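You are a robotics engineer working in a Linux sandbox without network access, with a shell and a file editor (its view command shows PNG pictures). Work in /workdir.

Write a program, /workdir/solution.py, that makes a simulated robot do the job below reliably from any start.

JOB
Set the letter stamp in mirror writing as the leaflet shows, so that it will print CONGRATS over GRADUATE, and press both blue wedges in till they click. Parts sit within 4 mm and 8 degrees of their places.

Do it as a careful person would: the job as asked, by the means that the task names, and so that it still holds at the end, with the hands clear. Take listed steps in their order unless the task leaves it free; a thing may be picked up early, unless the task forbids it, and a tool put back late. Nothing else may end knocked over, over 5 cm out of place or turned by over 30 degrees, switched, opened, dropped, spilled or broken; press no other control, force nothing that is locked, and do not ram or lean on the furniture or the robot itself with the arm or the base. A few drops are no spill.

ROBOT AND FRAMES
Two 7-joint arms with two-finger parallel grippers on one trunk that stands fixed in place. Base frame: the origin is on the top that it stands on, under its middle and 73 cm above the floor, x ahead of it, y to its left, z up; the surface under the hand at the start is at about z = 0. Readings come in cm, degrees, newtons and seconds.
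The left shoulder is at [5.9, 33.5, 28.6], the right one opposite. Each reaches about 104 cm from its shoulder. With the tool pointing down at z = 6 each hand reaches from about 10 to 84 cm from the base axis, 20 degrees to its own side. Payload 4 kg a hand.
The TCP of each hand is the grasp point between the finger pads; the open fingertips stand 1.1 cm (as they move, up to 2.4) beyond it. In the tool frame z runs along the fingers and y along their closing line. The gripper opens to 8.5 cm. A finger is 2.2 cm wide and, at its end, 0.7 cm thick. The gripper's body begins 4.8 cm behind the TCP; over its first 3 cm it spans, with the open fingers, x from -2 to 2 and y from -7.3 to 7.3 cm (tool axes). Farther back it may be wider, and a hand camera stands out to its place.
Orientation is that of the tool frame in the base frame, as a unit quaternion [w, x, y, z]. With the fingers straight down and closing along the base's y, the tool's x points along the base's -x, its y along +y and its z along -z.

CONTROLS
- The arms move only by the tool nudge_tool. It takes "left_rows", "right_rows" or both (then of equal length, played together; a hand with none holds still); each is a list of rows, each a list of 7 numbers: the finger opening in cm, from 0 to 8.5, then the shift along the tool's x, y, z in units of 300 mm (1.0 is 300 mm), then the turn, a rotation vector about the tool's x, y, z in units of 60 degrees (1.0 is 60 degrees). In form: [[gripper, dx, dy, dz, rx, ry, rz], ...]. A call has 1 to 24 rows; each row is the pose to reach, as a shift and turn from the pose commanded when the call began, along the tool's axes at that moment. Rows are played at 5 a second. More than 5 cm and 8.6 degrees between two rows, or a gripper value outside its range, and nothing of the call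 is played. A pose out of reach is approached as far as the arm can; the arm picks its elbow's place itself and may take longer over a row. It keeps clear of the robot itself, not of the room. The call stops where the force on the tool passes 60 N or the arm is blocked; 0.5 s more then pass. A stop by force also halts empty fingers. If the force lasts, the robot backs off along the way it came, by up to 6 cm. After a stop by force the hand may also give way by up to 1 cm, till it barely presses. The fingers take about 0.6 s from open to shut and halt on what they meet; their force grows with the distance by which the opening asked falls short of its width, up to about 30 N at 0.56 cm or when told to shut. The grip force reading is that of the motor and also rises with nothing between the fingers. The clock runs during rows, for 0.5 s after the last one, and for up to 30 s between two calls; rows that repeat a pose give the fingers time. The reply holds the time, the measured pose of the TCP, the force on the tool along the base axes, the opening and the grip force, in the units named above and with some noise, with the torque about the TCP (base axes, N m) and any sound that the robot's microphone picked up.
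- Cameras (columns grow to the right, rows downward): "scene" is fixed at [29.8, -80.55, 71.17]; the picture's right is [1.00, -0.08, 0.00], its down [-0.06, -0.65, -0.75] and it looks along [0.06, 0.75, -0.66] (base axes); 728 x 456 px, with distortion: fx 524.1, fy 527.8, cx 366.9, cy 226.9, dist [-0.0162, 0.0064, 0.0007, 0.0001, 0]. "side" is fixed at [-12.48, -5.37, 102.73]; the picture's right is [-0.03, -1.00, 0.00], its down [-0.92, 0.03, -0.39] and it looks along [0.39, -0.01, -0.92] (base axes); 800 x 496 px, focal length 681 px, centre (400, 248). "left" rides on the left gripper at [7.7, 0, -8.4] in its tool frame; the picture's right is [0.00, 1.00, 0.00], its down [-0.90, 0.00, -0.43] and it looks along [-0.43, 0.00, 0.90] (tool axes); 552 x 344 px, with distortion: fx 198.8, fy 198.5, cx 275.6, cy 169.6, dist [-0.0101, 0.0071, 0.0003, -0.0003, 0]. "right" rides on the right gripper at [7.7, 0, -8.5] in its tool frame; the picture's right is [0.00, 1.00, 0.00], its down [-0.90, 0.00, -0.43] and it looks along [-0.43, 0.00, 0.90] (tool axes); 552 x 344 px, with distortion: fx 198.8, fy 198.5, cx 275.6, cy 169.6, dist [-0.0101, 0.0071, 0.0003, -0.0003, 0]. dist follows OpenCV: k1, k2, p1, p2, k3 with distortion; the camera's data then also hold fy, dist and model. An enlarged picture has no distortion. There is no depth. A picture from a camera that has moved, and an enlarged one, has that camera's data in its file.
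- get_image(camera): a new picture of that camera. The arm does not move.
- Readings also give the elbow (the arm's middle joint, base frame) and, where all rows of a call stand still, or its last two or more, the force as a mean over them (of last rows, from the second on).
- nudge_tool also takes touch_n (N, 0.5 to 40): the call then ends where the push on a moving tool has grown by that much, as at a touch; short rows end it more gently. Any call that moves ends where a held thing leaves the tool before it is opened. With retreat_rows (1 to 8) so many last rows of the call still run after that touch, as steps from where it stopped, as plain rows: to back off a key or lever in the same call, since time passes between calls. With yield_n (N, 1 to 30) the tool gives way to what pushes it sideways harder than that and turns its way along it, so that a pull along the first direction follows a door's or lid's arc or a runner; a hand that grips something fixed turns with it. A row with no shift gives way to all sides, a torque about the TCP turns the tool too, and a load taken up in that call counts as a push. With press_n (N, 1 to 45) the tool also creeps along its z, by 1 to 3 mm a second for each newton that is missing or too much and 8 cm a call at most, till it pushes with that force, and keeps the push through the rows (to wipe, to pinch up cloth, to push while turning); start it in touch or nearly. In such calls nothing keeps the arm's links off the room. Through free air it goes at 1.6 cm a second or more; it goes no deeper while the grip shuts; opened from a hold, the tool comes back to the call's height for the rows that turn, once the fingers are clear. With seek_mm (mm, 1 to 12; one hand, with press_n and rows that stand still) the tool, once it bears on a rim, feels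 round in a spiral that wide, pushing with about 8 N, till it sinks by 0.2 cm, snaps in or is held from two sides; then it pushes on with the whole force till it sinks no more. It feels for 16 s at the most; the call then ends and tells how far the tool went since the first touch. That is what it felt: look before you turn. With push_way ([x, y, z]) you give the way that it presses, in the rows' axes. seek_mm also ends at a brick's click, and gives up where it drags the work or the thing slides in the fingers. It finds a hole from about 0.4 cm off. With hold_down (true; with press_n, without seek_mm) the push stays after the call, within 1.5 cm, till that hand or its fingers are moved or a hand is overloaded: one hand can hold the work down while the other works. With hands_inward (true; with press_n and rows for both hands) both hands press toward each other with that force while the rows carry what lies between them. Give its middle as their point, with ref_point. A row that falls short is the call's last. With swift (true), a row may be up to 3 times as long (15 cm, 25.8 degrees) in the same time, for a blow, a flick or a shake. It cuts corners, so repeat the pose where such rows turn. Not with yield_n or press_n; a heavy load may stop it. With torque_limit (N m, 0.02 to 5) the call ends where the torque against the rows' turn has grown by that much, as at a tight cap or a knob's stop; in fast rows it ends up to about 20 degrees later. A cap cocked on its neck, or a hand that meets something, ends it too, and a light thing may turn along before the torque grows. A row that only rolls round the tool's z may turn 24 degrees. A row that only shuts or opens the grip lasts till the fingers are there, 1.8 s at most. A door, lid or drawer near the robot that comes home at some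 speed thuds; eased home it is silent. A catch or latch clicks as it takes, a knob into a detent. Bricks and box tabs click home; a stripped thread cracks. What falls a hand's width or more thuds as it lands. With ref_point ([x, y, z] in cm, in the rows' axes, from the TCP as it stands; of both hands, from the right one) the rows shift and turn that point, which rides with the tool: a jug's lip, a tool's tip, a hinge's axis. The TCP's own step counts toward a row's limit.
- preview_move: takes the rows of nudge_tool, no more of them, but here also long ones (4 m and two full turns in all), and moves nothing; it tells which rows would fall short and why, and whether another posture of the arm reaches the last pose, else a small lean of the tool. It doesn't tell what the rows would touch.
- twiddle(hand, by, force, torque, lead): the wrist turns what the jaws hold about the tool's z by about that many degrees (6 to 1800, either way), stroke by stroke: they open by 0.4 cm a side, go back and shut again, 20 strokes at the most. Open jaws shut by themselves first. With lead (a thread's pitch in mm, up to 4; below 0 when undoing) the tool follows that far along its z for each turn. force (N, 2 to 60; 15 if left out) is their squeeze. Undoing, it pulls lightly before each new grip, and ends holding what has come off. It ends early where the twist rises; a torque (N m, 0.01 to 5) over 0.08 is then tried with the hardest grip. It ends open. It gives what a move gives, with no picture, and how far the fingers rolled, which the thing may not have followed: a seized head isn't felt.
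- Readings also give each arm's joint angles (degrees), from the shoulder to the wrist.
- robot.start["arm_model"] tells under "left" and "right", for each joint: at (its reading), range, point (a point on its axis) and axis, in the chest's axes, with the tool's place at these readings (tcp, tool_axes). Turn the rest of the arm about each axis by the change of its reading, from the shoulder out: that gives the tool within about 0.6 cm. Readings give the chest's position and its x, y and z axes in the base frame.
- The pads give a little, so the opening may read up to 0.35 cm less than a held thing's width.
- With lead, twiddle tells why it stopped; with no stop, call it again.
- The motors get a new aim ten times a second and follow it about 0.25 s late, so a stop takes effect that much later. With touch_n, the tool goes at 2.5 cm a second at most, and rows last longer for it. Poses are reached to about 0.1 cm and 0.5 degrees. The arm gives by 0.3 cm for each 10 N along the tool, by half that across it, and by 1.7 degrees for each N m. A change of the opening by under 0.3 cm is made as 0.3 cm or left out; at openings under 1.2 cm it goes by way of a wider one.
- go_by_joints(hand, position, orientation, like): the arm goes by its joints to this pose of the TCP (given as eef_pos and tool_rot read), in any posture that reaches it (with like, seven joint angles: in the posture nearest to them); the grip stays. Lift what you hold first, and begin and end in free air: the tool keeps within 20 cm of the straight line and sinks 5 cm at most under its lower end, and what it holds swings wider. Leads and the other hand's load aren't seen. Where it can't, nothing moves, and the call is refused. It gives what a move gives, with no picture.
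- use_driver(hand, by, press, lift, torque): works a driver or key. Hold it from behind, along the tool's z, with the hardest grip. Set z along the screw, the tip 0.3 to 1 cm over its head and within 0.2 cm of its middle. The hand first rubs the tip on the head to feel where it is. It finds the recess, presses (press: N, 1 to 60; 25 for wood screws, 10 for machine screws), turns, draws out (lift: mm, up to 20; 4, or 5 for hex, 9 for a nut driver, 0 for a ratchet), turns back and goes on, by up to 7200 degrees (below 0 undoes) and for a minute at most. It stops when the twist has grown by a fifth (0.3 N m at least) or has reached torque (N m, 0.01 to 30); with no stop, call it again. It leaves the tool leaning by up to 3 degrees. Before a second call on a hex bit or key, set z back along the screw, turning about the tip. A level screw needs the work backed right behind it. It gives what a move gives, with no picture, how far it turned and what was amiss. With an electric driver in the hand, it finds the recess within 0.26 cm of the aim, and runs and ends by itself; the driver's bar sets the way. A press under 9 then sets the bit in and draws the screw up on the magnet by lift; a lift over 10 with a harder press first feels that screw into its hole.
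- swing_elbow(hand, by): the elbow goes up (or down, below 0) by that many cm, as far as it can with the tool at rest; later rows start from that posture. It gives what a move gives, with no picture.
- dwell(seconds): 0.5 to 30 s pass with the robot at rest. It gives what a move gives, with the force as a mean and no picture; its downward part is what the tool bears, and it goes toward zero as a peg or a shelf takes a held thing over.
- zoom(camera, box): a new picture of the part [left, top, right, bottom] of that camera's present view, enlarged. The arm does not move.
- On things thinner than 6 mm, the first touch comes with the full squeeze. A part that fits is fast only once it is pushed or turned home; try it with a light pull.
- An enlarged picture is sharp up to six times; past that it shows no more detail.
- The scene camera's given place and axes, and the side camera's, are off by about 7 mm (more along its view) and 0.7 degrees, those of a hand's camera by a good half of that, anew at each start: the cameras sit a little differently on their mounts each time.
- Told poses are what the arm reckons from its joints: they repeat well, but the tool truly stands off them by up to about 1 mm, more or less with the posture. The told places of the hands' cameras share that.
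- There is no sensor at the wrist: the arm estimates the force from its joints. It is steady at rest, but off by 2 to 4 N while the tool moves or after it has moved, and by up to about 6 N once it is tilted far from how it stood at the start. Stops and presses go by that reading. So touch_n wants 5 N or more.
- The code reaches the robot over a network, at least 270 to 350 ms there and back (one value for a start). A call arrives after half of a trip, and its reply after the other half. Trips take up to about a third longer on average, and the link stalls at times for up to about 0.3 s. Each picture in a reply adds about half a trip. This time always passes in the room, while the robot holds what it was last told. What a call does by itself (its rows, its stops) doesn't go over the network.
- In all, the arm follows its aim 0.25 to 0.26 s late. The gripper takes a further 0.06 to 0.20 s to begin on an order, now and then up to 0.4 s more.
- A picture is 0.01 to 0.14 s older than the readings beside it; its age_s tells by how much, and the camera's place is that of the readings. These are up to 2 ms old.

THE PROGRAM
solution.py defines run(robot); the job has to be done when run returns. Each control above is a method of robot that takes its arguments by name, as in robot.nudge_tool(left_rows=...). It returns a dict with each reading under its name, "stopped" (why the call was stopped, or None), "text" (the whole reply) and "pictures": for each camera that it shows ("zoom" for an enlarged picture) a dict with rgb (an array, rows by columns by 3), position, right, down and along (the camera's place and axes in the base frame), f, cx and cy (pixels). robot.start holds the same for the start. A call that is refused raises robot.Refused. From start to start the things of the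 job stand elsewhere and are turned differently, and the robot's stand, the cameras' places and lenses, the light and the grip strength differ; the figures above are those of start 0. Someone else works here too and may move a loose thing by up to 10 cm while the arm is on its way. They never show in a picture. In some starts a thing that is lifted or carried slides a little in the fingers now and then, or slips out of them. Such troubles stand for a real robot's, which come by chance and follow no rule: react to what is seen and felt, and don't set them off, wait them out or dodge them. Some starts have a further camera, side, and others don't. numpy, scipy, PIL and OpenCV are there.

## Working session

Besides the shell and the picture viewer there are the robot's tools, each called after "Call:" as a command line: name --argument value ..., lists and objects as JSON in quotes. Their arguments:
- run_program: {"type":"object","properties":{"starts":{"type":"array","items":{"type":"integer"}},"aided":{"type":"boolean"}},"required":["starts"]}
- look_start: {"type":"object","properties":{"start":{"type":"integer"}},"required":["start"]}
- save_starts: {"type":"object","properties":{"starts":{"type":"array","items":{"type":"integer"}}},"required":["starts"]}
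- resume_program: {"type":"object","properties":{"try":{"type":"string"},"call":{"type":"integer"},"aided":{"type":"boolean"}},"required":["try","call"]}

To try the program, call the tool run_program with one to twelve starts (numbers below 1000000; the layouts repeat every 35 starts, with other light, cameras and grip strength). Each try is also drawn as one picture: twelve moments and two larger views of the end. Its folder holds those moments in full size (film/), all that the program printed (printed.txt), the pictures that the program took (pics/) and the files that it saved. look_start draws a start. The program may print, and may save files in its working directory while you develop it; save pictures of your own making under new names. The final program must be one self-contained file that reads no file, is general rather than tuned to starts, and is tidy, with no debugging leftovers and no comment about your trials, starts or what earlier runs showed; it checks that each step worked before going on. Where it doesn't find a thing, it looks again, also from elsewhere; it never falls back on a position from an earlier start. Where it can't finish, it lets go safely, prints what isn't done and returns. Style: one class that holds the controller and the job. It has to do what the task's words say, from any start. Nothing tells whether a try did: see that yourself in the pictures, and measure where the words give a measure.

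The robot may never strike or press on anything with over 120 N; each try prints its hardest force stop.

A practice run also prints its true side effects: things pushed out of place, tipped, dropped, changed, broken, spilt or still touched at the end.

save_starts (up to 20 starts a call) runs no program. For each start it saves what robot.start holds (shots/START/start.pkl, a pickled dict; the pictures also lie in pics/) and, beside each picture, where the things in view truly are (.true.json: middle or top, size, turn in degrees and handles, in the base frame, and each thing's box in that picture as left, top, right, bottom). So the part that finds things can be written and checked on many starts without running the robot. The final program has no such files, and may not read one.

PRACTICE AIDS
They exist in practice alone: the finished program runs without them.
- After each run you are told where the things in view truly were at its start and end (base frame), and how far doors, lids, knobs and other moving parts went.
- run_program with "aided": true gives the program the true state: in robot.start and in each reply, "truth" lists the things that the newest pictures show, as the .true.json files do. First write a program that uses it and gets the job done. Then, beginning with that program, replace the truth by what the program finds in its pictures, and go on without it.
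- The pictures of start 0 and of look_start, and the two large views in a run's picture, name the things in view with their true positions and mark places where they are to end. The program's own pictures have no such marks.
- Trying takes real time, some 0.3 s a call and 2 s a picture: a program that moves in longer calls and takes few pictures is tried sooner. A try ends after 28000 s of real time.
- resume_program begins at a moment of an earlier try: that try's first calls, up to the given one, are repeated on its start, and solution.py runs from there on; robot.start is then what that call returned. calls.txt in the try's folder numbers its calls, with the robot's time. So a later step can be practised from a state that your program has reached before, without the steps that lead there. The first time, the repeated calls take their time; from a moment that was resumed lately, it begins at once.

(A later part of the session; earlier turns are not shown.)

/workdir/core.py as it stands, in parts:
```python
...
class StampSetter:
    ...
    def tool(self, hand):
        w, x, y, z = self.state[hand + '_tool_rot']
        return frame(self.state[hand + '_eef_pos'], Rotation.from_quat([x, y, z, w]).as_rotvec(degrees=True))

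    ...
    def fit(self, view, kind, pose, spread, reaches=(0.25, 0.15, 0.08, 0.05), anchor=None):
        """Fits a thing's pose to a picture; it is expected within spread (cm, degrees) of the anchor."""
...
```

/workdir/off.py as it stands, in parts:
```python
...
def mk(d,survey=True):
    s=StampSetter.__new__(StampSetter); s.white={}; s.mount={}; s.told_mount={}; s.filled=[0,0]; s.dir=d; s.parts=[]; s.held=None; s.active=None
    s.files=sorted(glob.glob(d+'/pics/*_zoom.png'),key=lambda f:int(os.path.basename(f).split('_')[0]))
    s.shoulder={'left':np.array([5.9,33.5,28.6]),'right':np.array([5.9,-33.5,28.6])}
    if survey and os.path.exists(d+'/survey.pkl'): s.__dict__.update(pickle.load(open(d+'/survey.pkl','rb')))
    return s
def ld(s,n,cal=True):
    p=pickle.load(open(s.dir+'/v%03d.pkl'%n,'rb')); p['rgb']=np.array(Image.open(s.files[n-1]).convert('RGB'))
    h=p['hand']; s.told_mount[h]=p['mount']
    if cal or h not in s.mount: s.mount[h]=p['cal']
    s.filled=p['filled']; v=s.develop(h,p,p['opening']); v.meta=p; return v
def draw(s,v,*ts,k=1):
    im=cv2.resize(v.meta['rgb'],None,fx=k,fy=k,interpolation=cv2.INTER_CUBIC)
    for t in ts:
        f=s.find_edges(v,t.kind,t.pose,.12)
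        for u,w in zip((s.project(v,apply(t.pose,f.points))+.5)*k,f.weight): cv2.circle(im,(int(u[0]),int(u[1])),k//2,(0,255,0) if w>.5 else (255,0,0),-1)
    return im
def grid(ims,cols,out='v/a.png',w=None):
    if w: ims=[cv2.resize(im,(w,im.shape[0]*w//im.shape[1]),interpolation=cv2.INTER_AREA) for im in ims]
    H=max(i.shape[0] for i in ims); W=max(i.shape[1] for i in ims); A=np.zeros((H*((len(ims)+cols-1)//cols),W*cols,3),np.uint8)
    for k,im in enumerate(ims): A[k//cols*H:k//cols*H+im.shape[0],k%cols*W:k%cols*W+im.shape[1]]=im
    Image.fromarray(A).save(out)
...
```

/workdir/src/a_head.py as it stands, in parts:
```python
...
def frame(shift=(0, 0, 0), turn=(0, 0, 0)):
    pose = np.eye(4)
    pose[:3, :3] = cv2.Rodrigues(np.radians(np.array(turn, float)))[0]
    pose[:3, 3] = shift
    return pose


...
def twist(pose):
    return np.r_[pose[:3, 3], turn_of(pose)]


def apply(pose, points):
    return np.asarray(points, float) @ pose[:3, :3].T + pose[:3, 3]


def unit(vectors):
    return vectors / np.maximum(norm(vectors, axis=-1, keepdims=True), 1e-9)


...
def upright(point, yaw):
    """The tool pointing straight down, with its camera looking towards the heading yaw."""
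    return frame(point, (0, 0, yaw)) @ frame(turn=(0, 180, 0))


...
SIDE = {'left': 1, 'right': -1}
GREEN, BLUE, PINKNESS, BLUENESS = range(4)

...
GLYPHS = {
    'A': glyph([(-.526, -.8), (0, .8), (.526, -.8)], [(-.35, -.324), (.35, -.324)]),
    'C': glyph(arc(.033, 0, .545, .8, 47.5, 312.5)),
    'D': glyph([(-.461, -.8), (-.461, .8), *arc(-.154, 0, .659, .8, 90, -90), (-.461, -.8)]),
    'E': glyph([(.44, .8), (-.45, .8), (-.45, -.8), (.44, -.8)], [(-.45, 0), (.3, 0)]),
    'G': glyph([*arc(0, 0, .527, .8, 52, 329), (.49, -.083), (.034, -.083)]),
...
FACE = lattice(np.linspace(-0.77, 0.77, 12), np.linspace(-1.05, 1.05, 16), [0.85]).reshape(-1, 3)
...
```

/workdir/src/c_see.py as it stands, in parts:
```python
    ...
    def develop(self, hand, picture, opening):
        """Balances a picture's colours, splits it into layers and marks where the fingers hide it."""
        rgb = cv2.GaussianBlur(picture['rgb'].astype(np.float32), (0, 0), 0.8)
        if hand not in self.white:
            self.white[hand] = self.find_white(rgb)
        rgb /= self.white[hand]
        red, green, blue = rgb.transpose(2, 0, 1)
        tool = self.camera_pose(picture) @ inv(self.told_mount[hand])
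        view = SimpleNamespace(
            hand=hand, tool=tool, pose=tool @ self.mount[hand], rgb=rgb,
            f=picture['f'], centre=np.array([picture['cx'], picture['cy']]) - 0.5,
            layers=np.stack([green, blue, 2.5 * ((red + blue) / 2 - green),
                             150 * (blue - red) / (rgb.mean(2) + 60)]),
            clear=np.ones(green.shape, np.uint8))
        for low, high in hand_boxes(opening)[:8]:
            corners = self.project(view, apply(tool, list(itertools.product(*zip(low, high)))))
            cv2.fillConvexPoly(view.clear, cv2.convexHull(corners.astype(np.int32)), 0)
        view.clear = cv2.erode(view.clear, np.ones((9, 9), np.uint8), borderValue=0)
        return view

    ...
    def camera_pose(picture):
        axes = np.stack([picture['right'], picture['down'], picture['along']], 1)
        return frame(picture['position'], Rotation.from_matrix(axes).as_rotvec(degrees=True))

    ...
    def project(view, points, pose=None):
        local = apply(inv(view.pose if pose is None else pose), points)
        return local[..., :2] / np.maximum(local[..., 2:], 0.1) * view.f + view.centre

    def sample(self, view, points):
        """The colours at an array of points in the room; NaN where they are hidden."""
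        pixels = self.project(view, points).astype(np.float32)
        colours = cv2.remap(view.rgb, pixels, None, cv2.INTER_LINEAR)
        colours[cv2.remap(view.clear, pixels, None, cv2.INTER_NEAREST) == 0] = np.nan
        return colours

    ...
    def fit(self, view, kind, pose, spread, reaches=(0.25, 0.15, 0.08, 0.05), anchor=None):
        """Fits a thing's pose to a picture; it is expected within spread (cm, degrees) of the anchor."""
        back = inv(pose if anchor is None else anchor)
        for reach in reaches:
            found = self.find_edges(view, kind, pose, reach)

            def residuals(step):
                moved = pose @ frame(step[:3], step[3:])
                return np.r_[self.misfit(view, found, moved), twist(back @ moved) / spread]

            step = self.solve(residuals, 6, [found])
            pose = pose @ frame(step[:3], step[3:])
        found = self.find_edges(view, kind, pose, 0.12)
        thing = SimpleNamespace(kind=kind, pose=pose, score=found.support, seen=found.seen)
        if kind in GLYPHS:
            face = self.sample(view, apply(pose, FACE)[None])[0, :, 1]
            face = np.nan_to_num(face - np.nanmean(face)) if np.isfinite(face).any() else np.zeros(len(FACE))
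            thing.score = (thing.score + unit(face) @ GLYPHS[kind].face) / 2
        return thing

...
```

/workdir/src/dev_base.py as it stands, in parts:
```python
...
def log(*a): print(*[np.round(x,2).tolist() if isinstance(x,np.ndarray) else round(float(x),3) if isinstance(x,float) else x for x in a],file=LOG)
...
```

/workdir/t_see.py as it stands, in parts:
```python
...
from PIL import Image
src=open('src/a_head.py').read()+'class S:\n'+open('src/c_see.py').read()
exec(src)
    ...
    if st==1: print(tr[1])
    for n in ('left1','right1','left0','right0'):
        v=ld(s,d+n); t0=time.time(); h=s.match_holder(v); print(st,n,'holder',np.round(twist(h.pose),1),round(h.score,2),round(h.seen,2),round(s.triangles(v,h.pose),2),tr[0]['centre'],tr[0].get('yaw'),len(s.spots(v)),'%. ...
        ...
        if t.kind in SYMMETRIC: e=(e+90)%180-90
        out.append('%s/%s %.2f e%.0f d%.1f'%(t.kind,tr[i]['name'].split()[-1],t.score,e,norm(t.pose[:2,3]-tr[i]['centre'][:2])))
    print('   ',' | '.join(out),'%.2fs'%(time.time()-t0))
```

Call:
run_program --starts '[0]'

```text
start 0: the program ran to its end; ended at 191 s after 141 calls; force stops 0; side effects: letter is still touched; picture: runs/010_start0/film.png
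truly, at the start (base frame, cm): stamp holder middle [34.7, 3.5, 1.2], turned -90.0 degrees; letter c tile middle [43.2, 20.7, 1.1], turned 89.0 degrees; letter o tile middle [43.1, 5.1, 1.2], turned -153.0 degrees; letter n tile middle [21.6, 12.2, 1.3], turned 92.0 degrees; letter g tile middle [38.2, -11.5, 1.3], turned -88.0 degrees; letter r tile middle [43.0, -27.8, 1.2], turned -69.0 degrees; letter a tile middle [26.9, -9.9, 1.3], turned -73.0 degrees; letter t tile middle [24.1, -22.9, 1.3], turned 24.0 degrees; letter s tile middle [21.8, -14.2, 1.3], turned -130.0 degrees; letter g tile middle [46.3, -19.2, 0.9], turned 31.0 degrees; letter r tile middle [25.8, -28.2, 1.3], turned 151.0 degrees; letter a tile middle [23.2, -3.1, 1.3], turned 160.0 degrees; letter d tile middle [26.3, 9.8, 1.3], turned 146.0 degrees; letter u tile middle [19.9, 15.8, 1.1], turned -83.0 degrees; letter a tile middle [23.4, 2.4, 1.3], turned 45.0 degrees; letter t tile middle [33.3, 30.8, 1.3], turned 47.0 degrees
truly, at the end (base frame, cm): stamp holder middle [34.7, 3.5, 1.2], turned -90.0 degrees; letter c tile middle [43.2, 20.7, 1.1], turned 90.0 degrees; letter o tile middle [43.1, 5.1, 1.2], turned -153.0 degrees; letter n tile middle [36.9, 0.2, 4.4], turned -89.0 degrees; letter g tile middle [38.2, -11.5, 1.3], turned -88.0 degrees; letter r tile middle [43.1, -27.8, 1.2], turned -69.0 degrees; letter a tile middle [26.9, -9.9, 1.3], turned -73.0 degrees; letter t tile middle [24.1, -22.9, 1.3], turned 24.0 degrees; letter s tile middle [21.8, -14.2, 1.3], turned -130.0 degrees; letter g tile middle [46.3, -19.2, 0.9], turned 31.0 degrees; letter r tile middle [25.8, -28.2, 1.3], turned 151.0 degrees; letter a tile middle [23.2, -3.1, 1.3], turned 160.0 degrees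; letter d tile middle [26.3, 9.8, 1.3], turned 146.0 degrees; letter u tile middle [19.9, 15.8, 1.1], turned -83.0 degrees; letter a tile middle [23.4, 2.4, 1.3], turned 45.0 degrees; letter t tile middle [33.3, 30.8, 1.3], turned 47.0 degrees
AAACDEGGNORRSTTUww 0.8026504357752797
```

```bash
cd /workdir; d=$(ls -d runs/* | tail -1); grep '^cal' $d/log.txt; sed -n '/^hover/,$p' $d/log.txt | grep -v '^view' | grep -v '^play.*True' | cut -c1-200
```

```text
cal right [0.14, 0.31, -0.42, 0.04, -0.15, 0.02] holder [34.66, 3.42, 1.88, 0.0, -0.08, -90.02] s1.00 v0.97
cal left [0.05, -0.06, -0.45, -0.05, 0.22, -0.55] holder [34.63, 3.46, 1.74, 0.02, 0.06, -90.16] s1.00 v0.95
hover N [21.54, 12.09, 1.05, 1.06, -0.33, 92.19] s0.89 v1.00 N [21.55, 12.26, 0.9, 0.31, -0.27, 91.97] s0.89 v1.00
2.4
inhand [0.06, -0.01, -0.04, 0.19, -0.65, -0.1] 0.588
=== dy 0
holder [-0.06, 0.02, -0.02, 0.03, -0.14, 0.05] 1.0 0.682
inhand [-0.1, 0.01, 0.09, -1.21, -9.88, -0.16] 0.582
 above [-0.01, 0.02, 0.34, 0.25, 0.11, -0.11]
 in    [0.04, -0.01, -0.26, 0.09, -0.05, -0.01] [-1.2, -1.6, 0.6]
 floor [0.05, 0.01, -0.27, -0.16, -0.3, -0.07] [-3.6, 0.9, 13.0]
holder [-0.01, 0.05, 0.01, -0.05, 0.01, -0.0] 1.0 0.635
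inhand [-0.0, -0.01, 0.01, -0.51, 0.01, -0.12] 0.56
=== dy 0.05
holder [0.0, -0.02, 0.02, -0.03, 0.04, 0.01] 1.0 0.739
inhand [0.01, -0.01, -0.01, -0.17, 0.09, 0.01] 0.577
 above [0.03, 0.04, 0.27, 0.0, -0.0, -0.01]
 in    [0.06, 0.03, -0.26, -0.0, -0.01, -0.09] [-0.8, -1.2, 1.5]
=== dy -0.05
holder [0.0, -0.0, 0.0, -0.01, -0.0, 0.01] 1.0 0.733
inhand [-0.0, -0.0, 0.01, -0.35, 0.06, -0.18] 0.583
 above [0.02, -0.02, 0.31, 0.27, -0.03, 0.23]
 in    [0.02, -0.03, -0.26, 0.27, -0.03, 0.23] [-0.2, -1.2, 1.4]
=== dy 0.1
holder [0.0, 0.01, 0.01, -0.01, 0.02, -0.01] 1.0 0.735
inhand [-0.01, 0.0, 0.02, -0.65, -0.11, -0.42] 0.57
 above [0.05, 0.17, 0.31, 0.25, 0.24, 0.27]
 in    [0.08, 0.15, 0.26, 0.35, -0.0, 0.42] [-1.2, 2.6, 11.5]
=== dy -0.1
holder [0.01, 0.01, -0.04, 0.05, -0.02, -0.01] 1.0 0.728
inhand [0.0, 0.0, 0.0, -0.37, 0.06, -0.22] 0.574
 above [0.04, -0.02, 0.28, 0.17, -0.32, 0.17]
 in    [-0.02, -0.05, -0.23, 0.16, -0.16, 0.02] [-0.3, -1.0, 0.1]
=== dy 0.15
holder [-0.01, -0.02, 0.01, 0.01, 0.01, -0.03] 0.998 0.711
inhand [-0.01, -0.0, 0.02, -0.62, -0.2, -0.34] 0.584
 above [-0.03, 0.2, 0.32, 0.14, 0.03, 0.23]
 in    [0.07, 0.2, 0.29, 0.23, -0.06, 0.3] [-2.2, 2.8, 12.0]
=== dy -0.15
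holder [-0.0, 0.01, 0.01, 0.03, -0.0, 0.01] 1.0 0.709
inhand [0.01, 0.0, -0.02, 0.24, 0.17, 0.06] 0.59
 above [0.0, -0.15, 0.28, 0.18, -0.12, 0.21]
 in    [0.03, -0.04, -0.21, 0.26, -0.2, 0.2] [1.1, 0.1, 0.4]
=== dy 0.2
holder [0.0, -0.04, -0.02, -0.01, -0.03, -0.13] 0.982 0.732
inhand [0.0, -0.0, -0.01, -0.04, 0.01, 0.14] 0.593
 above [0.06, 0.2, 0.3, 0.1, -0.08, -0.01]
 in    [0.11, 0.24, 0.25, 0.27, -0.4, -0.03] [-2.6, -0.1, 11.2]
=== dy -0.2
holder [0.0, -0.0, 0.02, -0.01, 0.01, -0.01] 0.998 0.719
inhand [-0.02, -0.0, 0.04, -0.09, -0.32, -0.12] 0.59
 above [-0.01, -0.24, 0.38, -0.06, -0.0, -0.1]
 in    [0.03, -0.21, 0.36, -0.15, -0.07, -0.17] [-1.8, 2.2, 14.0]
holder [-0.0, -0.0, 0.01, 0.03, 0.01, -0.01] 0.995 0.721
```

```bash
cd /workdir; grep -n -A1 '^view' runs/010_start0/log.txt | grep -B1 -E 'hover|inhand|holder \[' | grep view | head -8; cat > t.py <<'E'
from off import *
s=mk('runs/010_start0'); N=len(s.files); print(N)
G=frame((-.3,0,-.72+.85+2.4))@upright((0,0,0),0)
ims=[]
for n in (N-22,N-21,N-20,N-19,N-18,N-17):
    v=ld(s,n)
    if v.f>500: t=s.fit(v,'N',v.tool@inv(G),(.4,.1,.4,1,10,1)); print(twist(G@inv(inv(t.pose)@v.tool)),t.score)
    else: t=s.fit(v,'holder',s.holder.pose,(1,1,.1,.3,.3,3),(.4,.2,.1,.05))
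    ims.append(draw(s,v,t,k=1))
grid(ims,3)
E
python3 t.py
```

```text
17:view 6 right f 199.3
25:view 7 right f 588.1
28:view 8 right f 417.9
31:view 9 right f 383.6
34:view 10 right f 503.5
37:view 11 right f 416.8
40:view 12 right f 587.3
93:view 38 left f 588.1
75
[-0. -0. -0.  0. -0. -0.] 0.0004542421518029787
[ 0.06 -0.01 -0.04  0.19 -0.65 -0.1 ] 0.5877695592405044
[ -0.04  -0.     0.05  -1.16 -10.52  -0.33] 0.581040762168764
[ -0.06   0.     0.08  -0.45 -10.49   0.11] 0.5544193867036747
```

View /workdir/v/a.png

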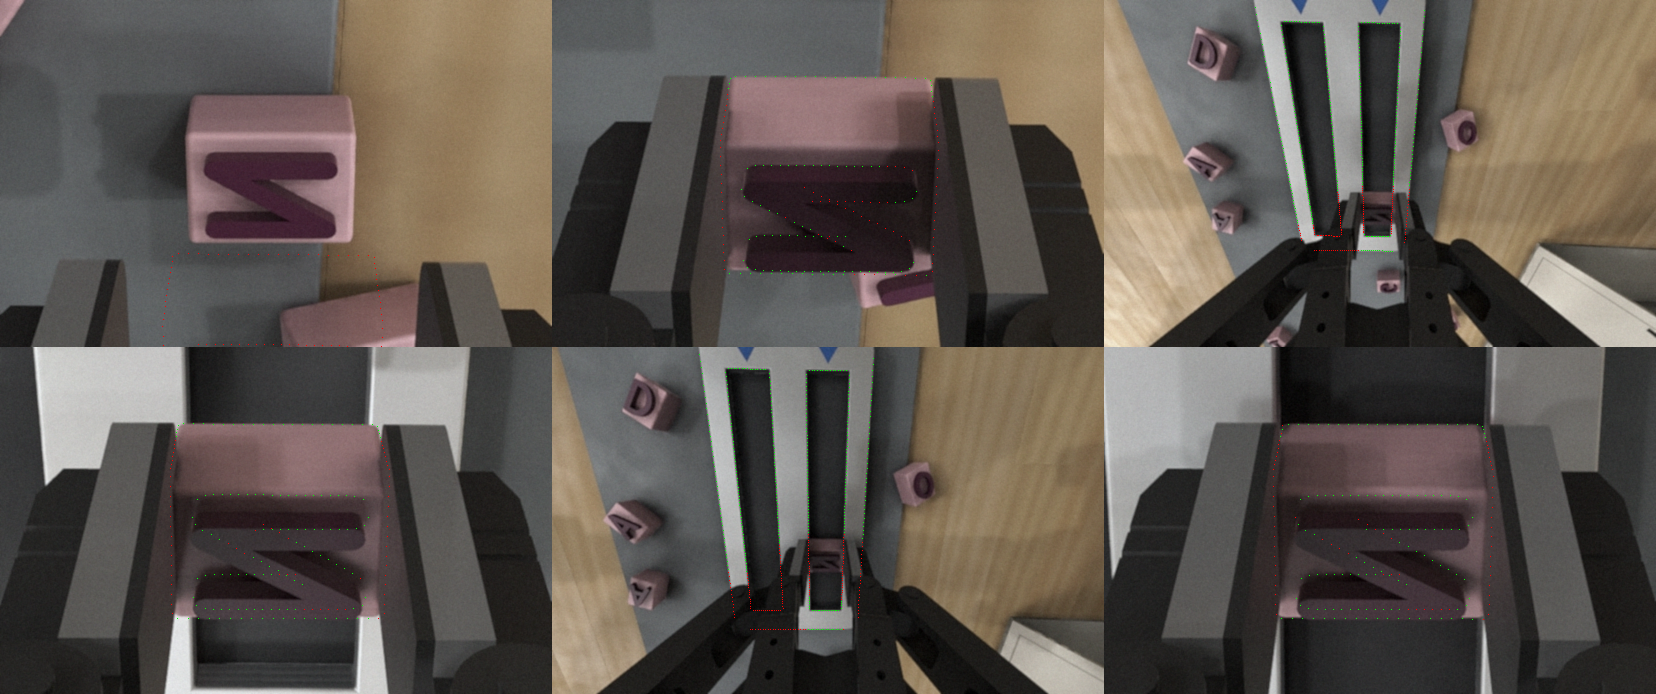

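```bash
cd /workdir; python3 - <<'E'
s=open('src/c_see.py').read()
s=s.replace("layers=np.stack([green, blue,","layers=np.stack([2 * (red - 0.75 * blue), blue,").replace("GREEN","FACE_TINT")
s=s.replace("""            face = self.sample(view, apply(pose, FACE)[None])[0, :, 1]
            face = np.nan_to_num(face - np.nanmean(face)) if np.isfinite(face).any() else np.zeros(len(FACE))
            thing.score = (thing.score + unit(face) @ GLYPHS[kind].face) / 2
""","""            face = ndimage.map_coordinates(view.layers[FACE_TINT], self.project(view, apply(pose, FACE)).T[::-1], order=1)
            thing.score = (thing.score + unit(face - face.mean()) @ GLYPHS[kind].face) / 2
""")
s=s.replace("view.clear = cv2.erode(view.clear, np.ones((9, 9), np.uint8), borderValue=0)","view.clear = cv2.erode(view.clear, np.ones((7, 7), np.uint8), borderValue=0)")
open('src/c_see.py','w').write(s)
s=open('src/a_head.py').read()
s=s.replace("GREEN, BLUE","FACE_TINT, BLUE")
open('src/a_head.py','w').write(s)
E
cat > t.py <<'E'
from off import *
s=mk('runs/010_start0'); N=len(s.files); print(N)
G=frame((-.3,0,-.72+.85+2.4))@upright((0,0,0),0)
ims=[]
for n in range(N-21,N+1):
    v=ld(s,n)
    if v.f<500: continue
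    t=s.fit(v,'N',v.tool@inv(G),(.4,.1,.4,1,10,1)); print(twist(G@inv(inv(t.pose)@v.tool)),t.score)
    if len(ims)<6: ims.append(draw(s,v,t,k=1)); ims.append(np.repeat(v.layers[0].clip(0,255).astype(np.uint8)[...,None],3,2)); ims.append(np.repeat((v.layers[2]*3+50).clip(0,255).astype(np.uint8)[...,None],3,2))
grid(ims,3)
E
python3 t.py; sed -i "s/^src=open.*/src=open('src\/a_head.py').read()+'class S:\\\\n'+open('src\/c_see.py').read()/; s/for n in ('left1','right1','left0','right0')/for n in ('left1','right1')/; s/,tr\[i\]\['name'\].split()\[-1\]/,tr[i]['name'].split()[1]/; s/ e%.0f d%.1f'/ %.0f'/; s/,e,norm(t.pose.*/,e))/" t_see.py; python3 t_see.py | grep -v holder
```

```text
75
[-0.04 -0.01  0.05  0.28 -9.91 -0.08] 0.36789193733280257
[ -0.06  -0.02   0.08   0.06 -10.35   0.16] 0.45838087690876234
[-0.04 -0.    0.06 -0.45 -9.25 -0.14] 0.5053083278868551
[-0.04 -0.02  0.05  0.29 -9.48 -0.07] 0.48204934911558356
[-0.03 -0.02  0.05  0.12 -9.42  0.07] 0.4840561715668694
[-0.04 -0.02  0.07  0.01 -9.69 -0.14] 0.47785939084810536
[-0.05 -0.01  0.08 -0.36 -9.85 -0.32] 0.501594053733543
[-0.05 -0.02  0.08 -0.29 -9.73 -0.14] 0.48353395737147875
[ -0.05  -0.01   0.07  -0.72 -10.15  -0.23] 0.49889690135787484
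[-0.05 -0.02  0.07  0.17 -9.92  0.09] 0.48630282673456215
[-0.05 -0.02  0.09  0.02 -9.98 -0.01] 0.4900410819974922
{'name': 'letter c tile', 'centre': [38.5, -0.3, 1.1], 'size': [1.8, 2.4, 1.7], 'yaw': -99.0, 'tilt': 12, 'foot_top_z': [0.0, 2.2]}
    C/c 0.92 0 | A/a 0.81 0 | U/u 0.86 0 | A/a 0.88 1 | T/t 0.82 -1 | O/o 0.93 -0 | N/n 0.87 0 | C/c 0.94 1 | R/r 0.80 0 | A/a 0.79 -0 | U/u 0.86 0 | G/g 0.86 0 | R/r 0.78 1 | A/a 0.89 1 | T/t 0.89 0 | S/s 0.78 1 | G/g 0.87 1 0.19s
    C/c 0.89 1 | R/r 0.81 -0 | A/a 0.76 0 | T/t 0.86 0 | O/o 0.88 -0 | S/s 0.78 -0 | G/g 0.82 0 | R/r 0.82 -0 | A/a 0.79 -0 | G/g 0.83 0 | R/r 0.86 -0 | A/a 0.81 -0 | T/t 0.72 -0 | S/s 0.72 -0 | G/g 0.83 0 0.22s
    A/a 0.55 0 | D/d 0.92 -0 | U/u 0.82 -0 | A/a 0.88 1 | T/t 0.85 0 | O/o 0.83 -1 | R/r 0.85 -0 | A/a 0.85 -0 | T/t 0.69 -0 | G/g 0.85 -1 | R/r 0.86 -0 | A/a 0.86 0 | T/t 0.95 -1 | S/s 0.79 -1 | G/g 0.87 -1 0.21s
    C/c 0.85 0 | D/d 0.89 -1 | U/u 0.91 -0 | A/a 0.89 -0 | T/t 0.86 -1 | O/o 0.88 -1 | C/c 0.91 0 | R/r 0.81 -0 | A/a 0.86 0 | U/u 0.81 1 | G/g 0.85 -0 | R/r 0.83 0 | A/a 0.86 0 | T/t 0.79 0 | S/s 0.82 1 0.23s
    C/c 0.94 -0 | U/u 0.86 1 | T/t 0.91 0 | N/n 0.85 -1 | D/d 0.89 -0 | A/a 0.89 -1 | O/o 0.87 -1 | G/g 0.84 0 | A/a 0.81 0 | S/s 0.80 -0 0.23s
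    C/c 0.83 0 | D/d 0.88 0 | U/u 0.93 -0 | A/a 0.85 -0 | T/t 0.88 1 | O/o 0.95 -0 | N/n 0.54 -0 | R/r 0.69 -1 | A/a 0.78 -0 | U/u 0.88 -0 | N/n 0.82 -0 | G/g 0.80 -1 | R/r 0.85 -0 | A/a 0.81 -1 | T/t 0.86 -0 | S/s 0.88 0 | G/g 0.83 -1 0.24s
```

View /workdir/v/a.png

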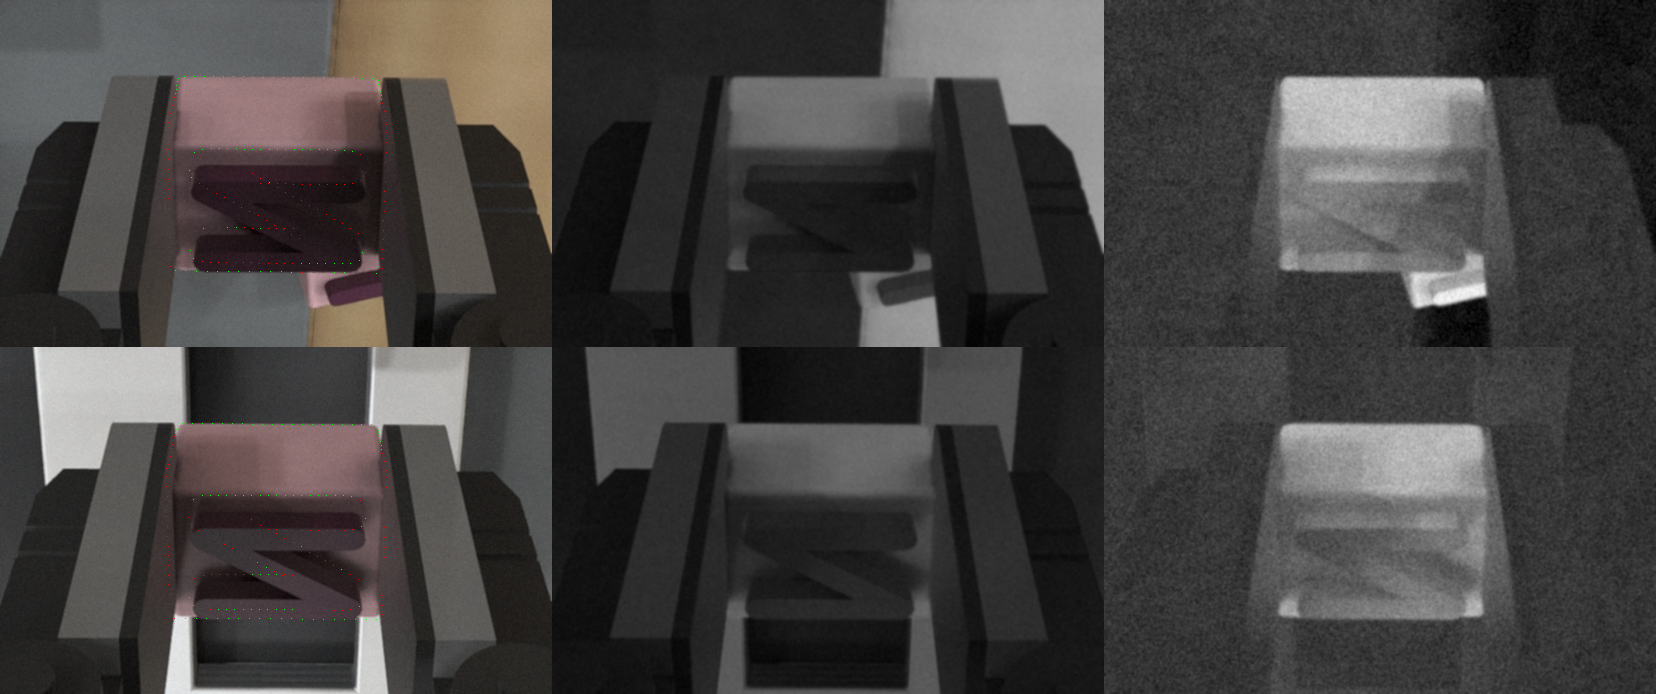

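```bash
cd /workdir; cat > t.py <<'E'
from off import *
s=mk('runs/010_start0'); N=len(s.files)
ims=[]
def show(rgb):
    L=np.log(cv2.GaussianBlur(rgb.astype(np.float32),(0,0),2)+8); r,g,b=L.transpose(2,0,1)
    ims.append(rgb.clip(0,255).astype(np.uint8))
    for l in (g-b, g-.8*b-.8, r+g-2*b-.15, g-.6*b-1.6): ims.append(np.repeat(((l+.35)*500).clip(0,255).astype(np.uint8)[...,None],3,2))
for n in (N-20,N-18): show(ld(s,n).rgb[40:310,130:430])
for f in ('runs/008_start24/right1_6.png','runs/008_start5/left1_11.png'): show(np.array(Image.open(f))[80:260,176:376].repeat(3,0).repeat(3,1)[::2,::2])
grid(ims,5)
E
python3 t.py
```

```text
Traceback (most recent call last):
  File "/workdir/t.py", line 9, in <module>
    for f in ('runs/008_start24/right1_6.png','runs/008_start5/left1_11.png'): show(np.array(Image.open(f))[80:260,176:376].repeat(3,0).repeat(3,1)[::2,::2])
                                                                                             ~~~~~~~~~~^^^
FileNotFoundError: [Errno 2] No such file or directory: 'runs/008_start5/left1_11.png'
```

View /workdir/v/a.png

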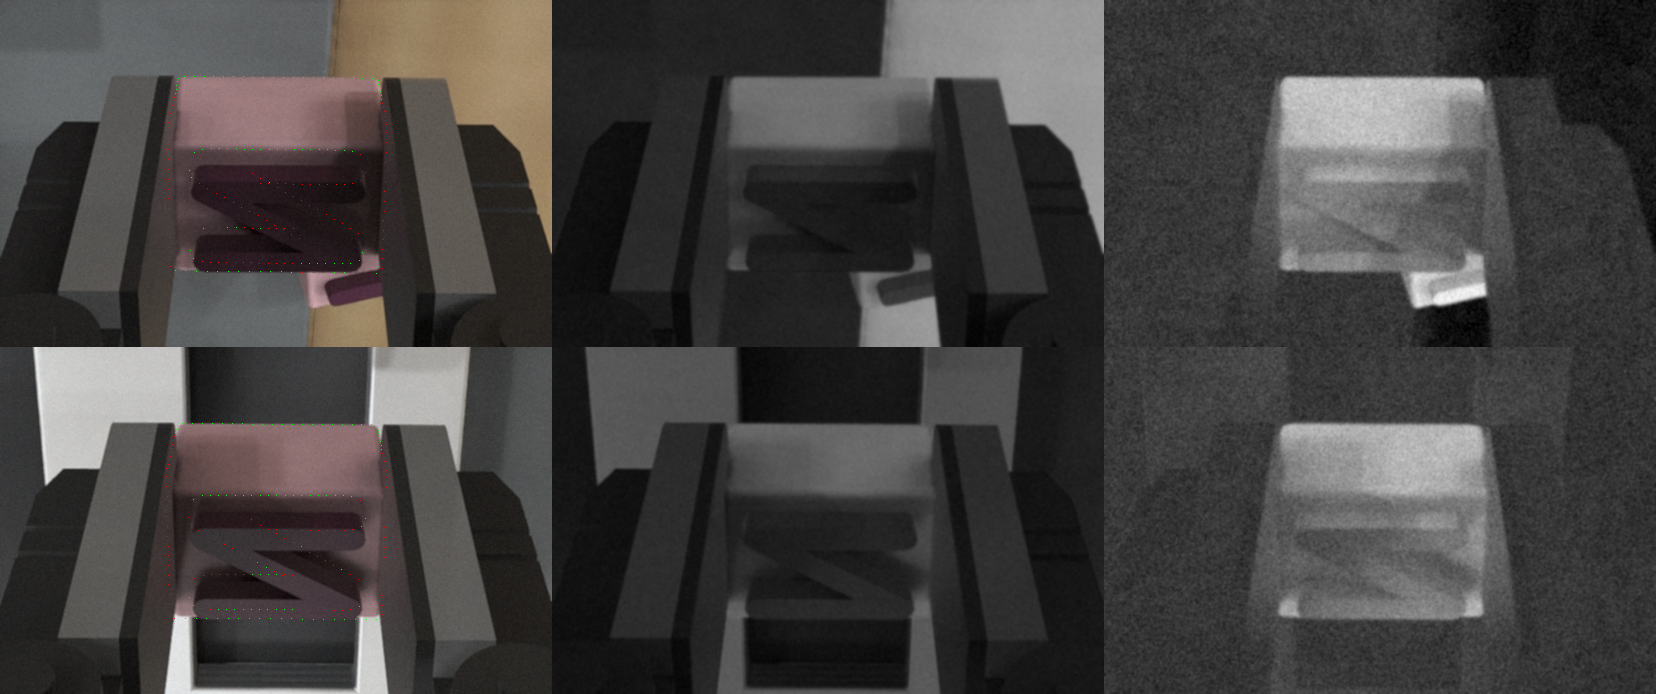

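```bash
cd /workdir; sed -i 's/008_start5\/left1_11/008_start5\/left1_15/' t.py; python3 t.py
```

```text
(no output)
```

View /workdir/v/a.png

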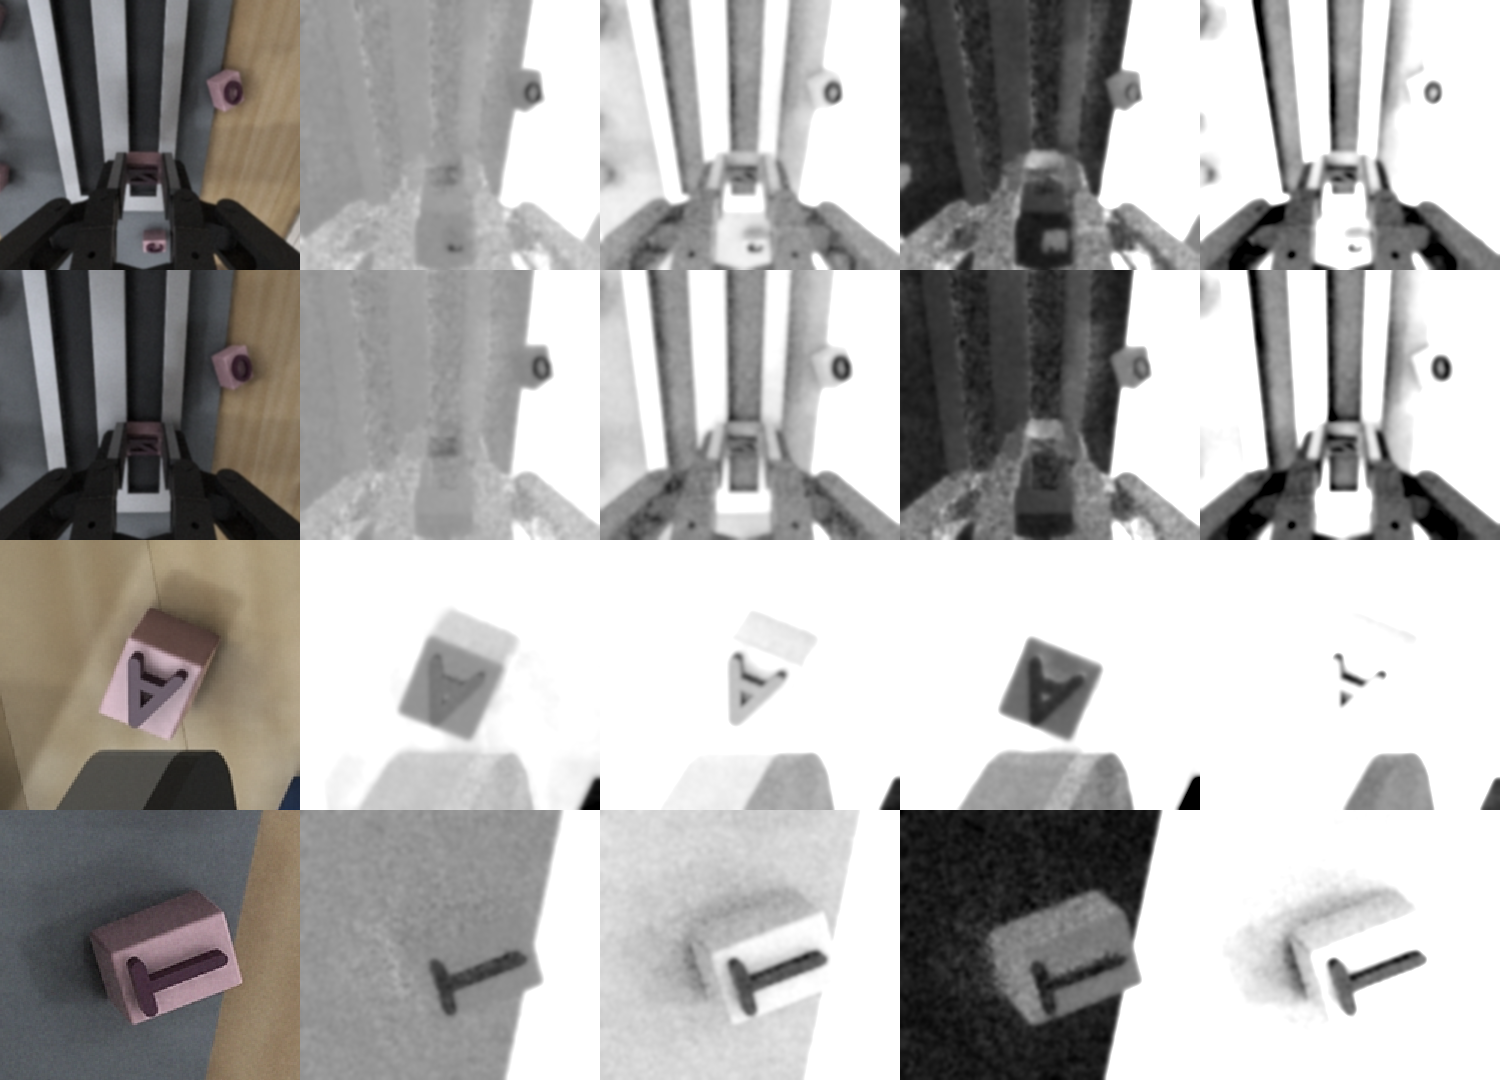

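```bash
cd /workdir; python3 - <<'E'
s=open('src/c_see.py').read()
s=s.replace("""        tool = self.camera_pose(picture) @ inv(self.told_mount[hand])
""","""        face = cv2.GaussianBlur(np.log(green + 8) - 0.8 * np.log(blue + 8), (0, 0), picture['f'] / 800)
        tool = self.camera_pose(picture) @ inv(self.told_mount[hand])
""")
s=s.replace("layers=np.stack([2 * (red - 0.75 * blue), blue,","layers=np.stack([300 * face, blue,")
open('src/c_see.py','w').write(s)
E
cat > t.py <<'E'
from off import *
s=mk('runs/010_start0'); N=len(s.files); print(N)
G=frame((-.3,0,-.72+.85+2.4))@upright((0,0,0),0)
ims=[]
for n in range(N-21,N+1):
    v=ld(s,n)
    if v.f<500: continue
    t=s.fit(v,'N',v.tool@inv(G),(.4,.1,.4,1,10,1)); print(twist(G@inv(inv(t.pose)@v.tool)),t.score)
    if len(ims)<4: ims.append(draw(s,v,t,k=1)); ims.append(np.repeat((v.layers[0]-100).clip(0,255).astype(np.uint8)[...,None],3,2))
grid(ims,2)
E
python3 t.py; python3 t_see.py | grep -v holder
```

```text
75
[ 0.09 -0.01 -0.09  0.14 -0.18  0.03] 0.7050181014113766
[ 0.12 -0.01 -0.13 -0.21 -0.32 -0.07] 0.4642418823063348
[ 0.12 -0.03 -0.14 -0.67 -0.2  -0.08] 0.4618274079231346
[ 0.12 -0.01 -0.14 -0.29 -0.35 -0.1 ] 0.4796984528258099
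[ 0.11 -0.02 -0.12 -0.23 -0.33 -0.03] 0.4897157418710034
[ 0.11 -0.02 -0.11 -0.18 -0.15  0.02] 0.4728482831089664
[ 0.11 -0.01 -0.11 -0.17 -0.26 -0.12] 0.4764843822812557
[ 0.11 -0.02 -0.11 -0.31 -0.17 -0.16] 0.47525169358869906
[ 0.11 -0.01 -0.12  0.01 -0.11  0.05] 0.5007212561514109
[ 0.1  -0.01 -0.1  -0.17 -0.24 -0.26] 0.4984593623387486
[ 0.1  -0.01 -0.1   0.06 -0.36 -0.01] 0.4903514084094817
{'name': 'letter c tile', 'centre': [38.5, -0.3, 1.1], 'size': [1.8, 2.4, 1.7], 'yaw': -99.0, 'tilt': 12, 'foot_top_z': [0.0, 2.2]}
    C/c 0.94 0 | A/a 0.86 0 | U/u 0.90 0 | A/a 0.93 1 | T/t 0.90 -1 | O/o 0.96 -0 | N/n 0.95 0 | C/c 0.97 1 | R/r 0.87 -0 | A/a 0.84 -0 | U/u 0.91 0 | G/g 0.94 1 | R/r 0.83 0 | A/a 0.92 1 | T/t 0.92 0 | S/s 0.78 1 | G/g 0.95 0 0.23s
    C/c 0.96 1 | R/r 0.92 -0 | A/a 0.83 0 | T/t 0.92 0 | O/o 0.95 0 | S/s 0.84 -0 | G/g 0.87 0 | R/r 0.91 -0 | A/a 0.82 -1 | G/g 0.90 0 | R/r 0.96 -0 | A/a 0.87 -0 | T/t 0.70 -0 | S/s 0.79 -0 | G/g 0.89 -0 0.22s
    A/a 0.48 0 | D/d 0.97 0 | U/u 0.86 -0 | A/a 0.95 1 | T/t 0.91 0 | O/o 0.89 -1 | R/r 0.92 0 | A/a 0.96 -0 | T/t 0.65 -0 | G/g 0.93 -1 | R/r 0.96 -1 | A/a 0.85 1 | T/t 0.97 -1 | S/s 0.87 -1 | G/g 0.98 -1 0.24s
    C/c 0.87 0 | D/d 0.96 -1 | U/u 0.98 -0 | A/a 0.98 -0 | T/t 0.89 -1 | O/o 0.94 -1 | C/c 0.94 0 | R/r 0.90 -0 | A/a 0.90 0 | U/u 0.91 1 | G/g 0.94 -0 | R/r 0.91 0 | A/a 0.89 0 | T/t 0.91 1 | S/s 0.90 1 0.24s
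    C/c 0.88 -0 | U/u 0.91 0 | T/t 0.95 0 | N/n 0.95 -1 | D/d 0.97 -0 | A/a 0.94 -1 | O/o 0.95 -1 | G/g 0.94 1 | A/a 0.75 0 | S/s 0.80 -0 0.39s
    C/c 0.86 0 | D/d 0.92 0 | U/u 0.97 0 | A/a 0.91 -0 | T/t 0.93 1 | O/o 0.94 -0 | N/n 0.45 -0 | R/r 0.69 -1 | A/a 0.79 -1 | U/u 0.91 -0 | N/n 0.90 -0 | G/g 0.89 0 | R/r 0.93 -0 | A/a 0.87 -1 | T/t 0.89 0 | S/s 0.96 0 | G/g 0.93 -0 0.25s
```

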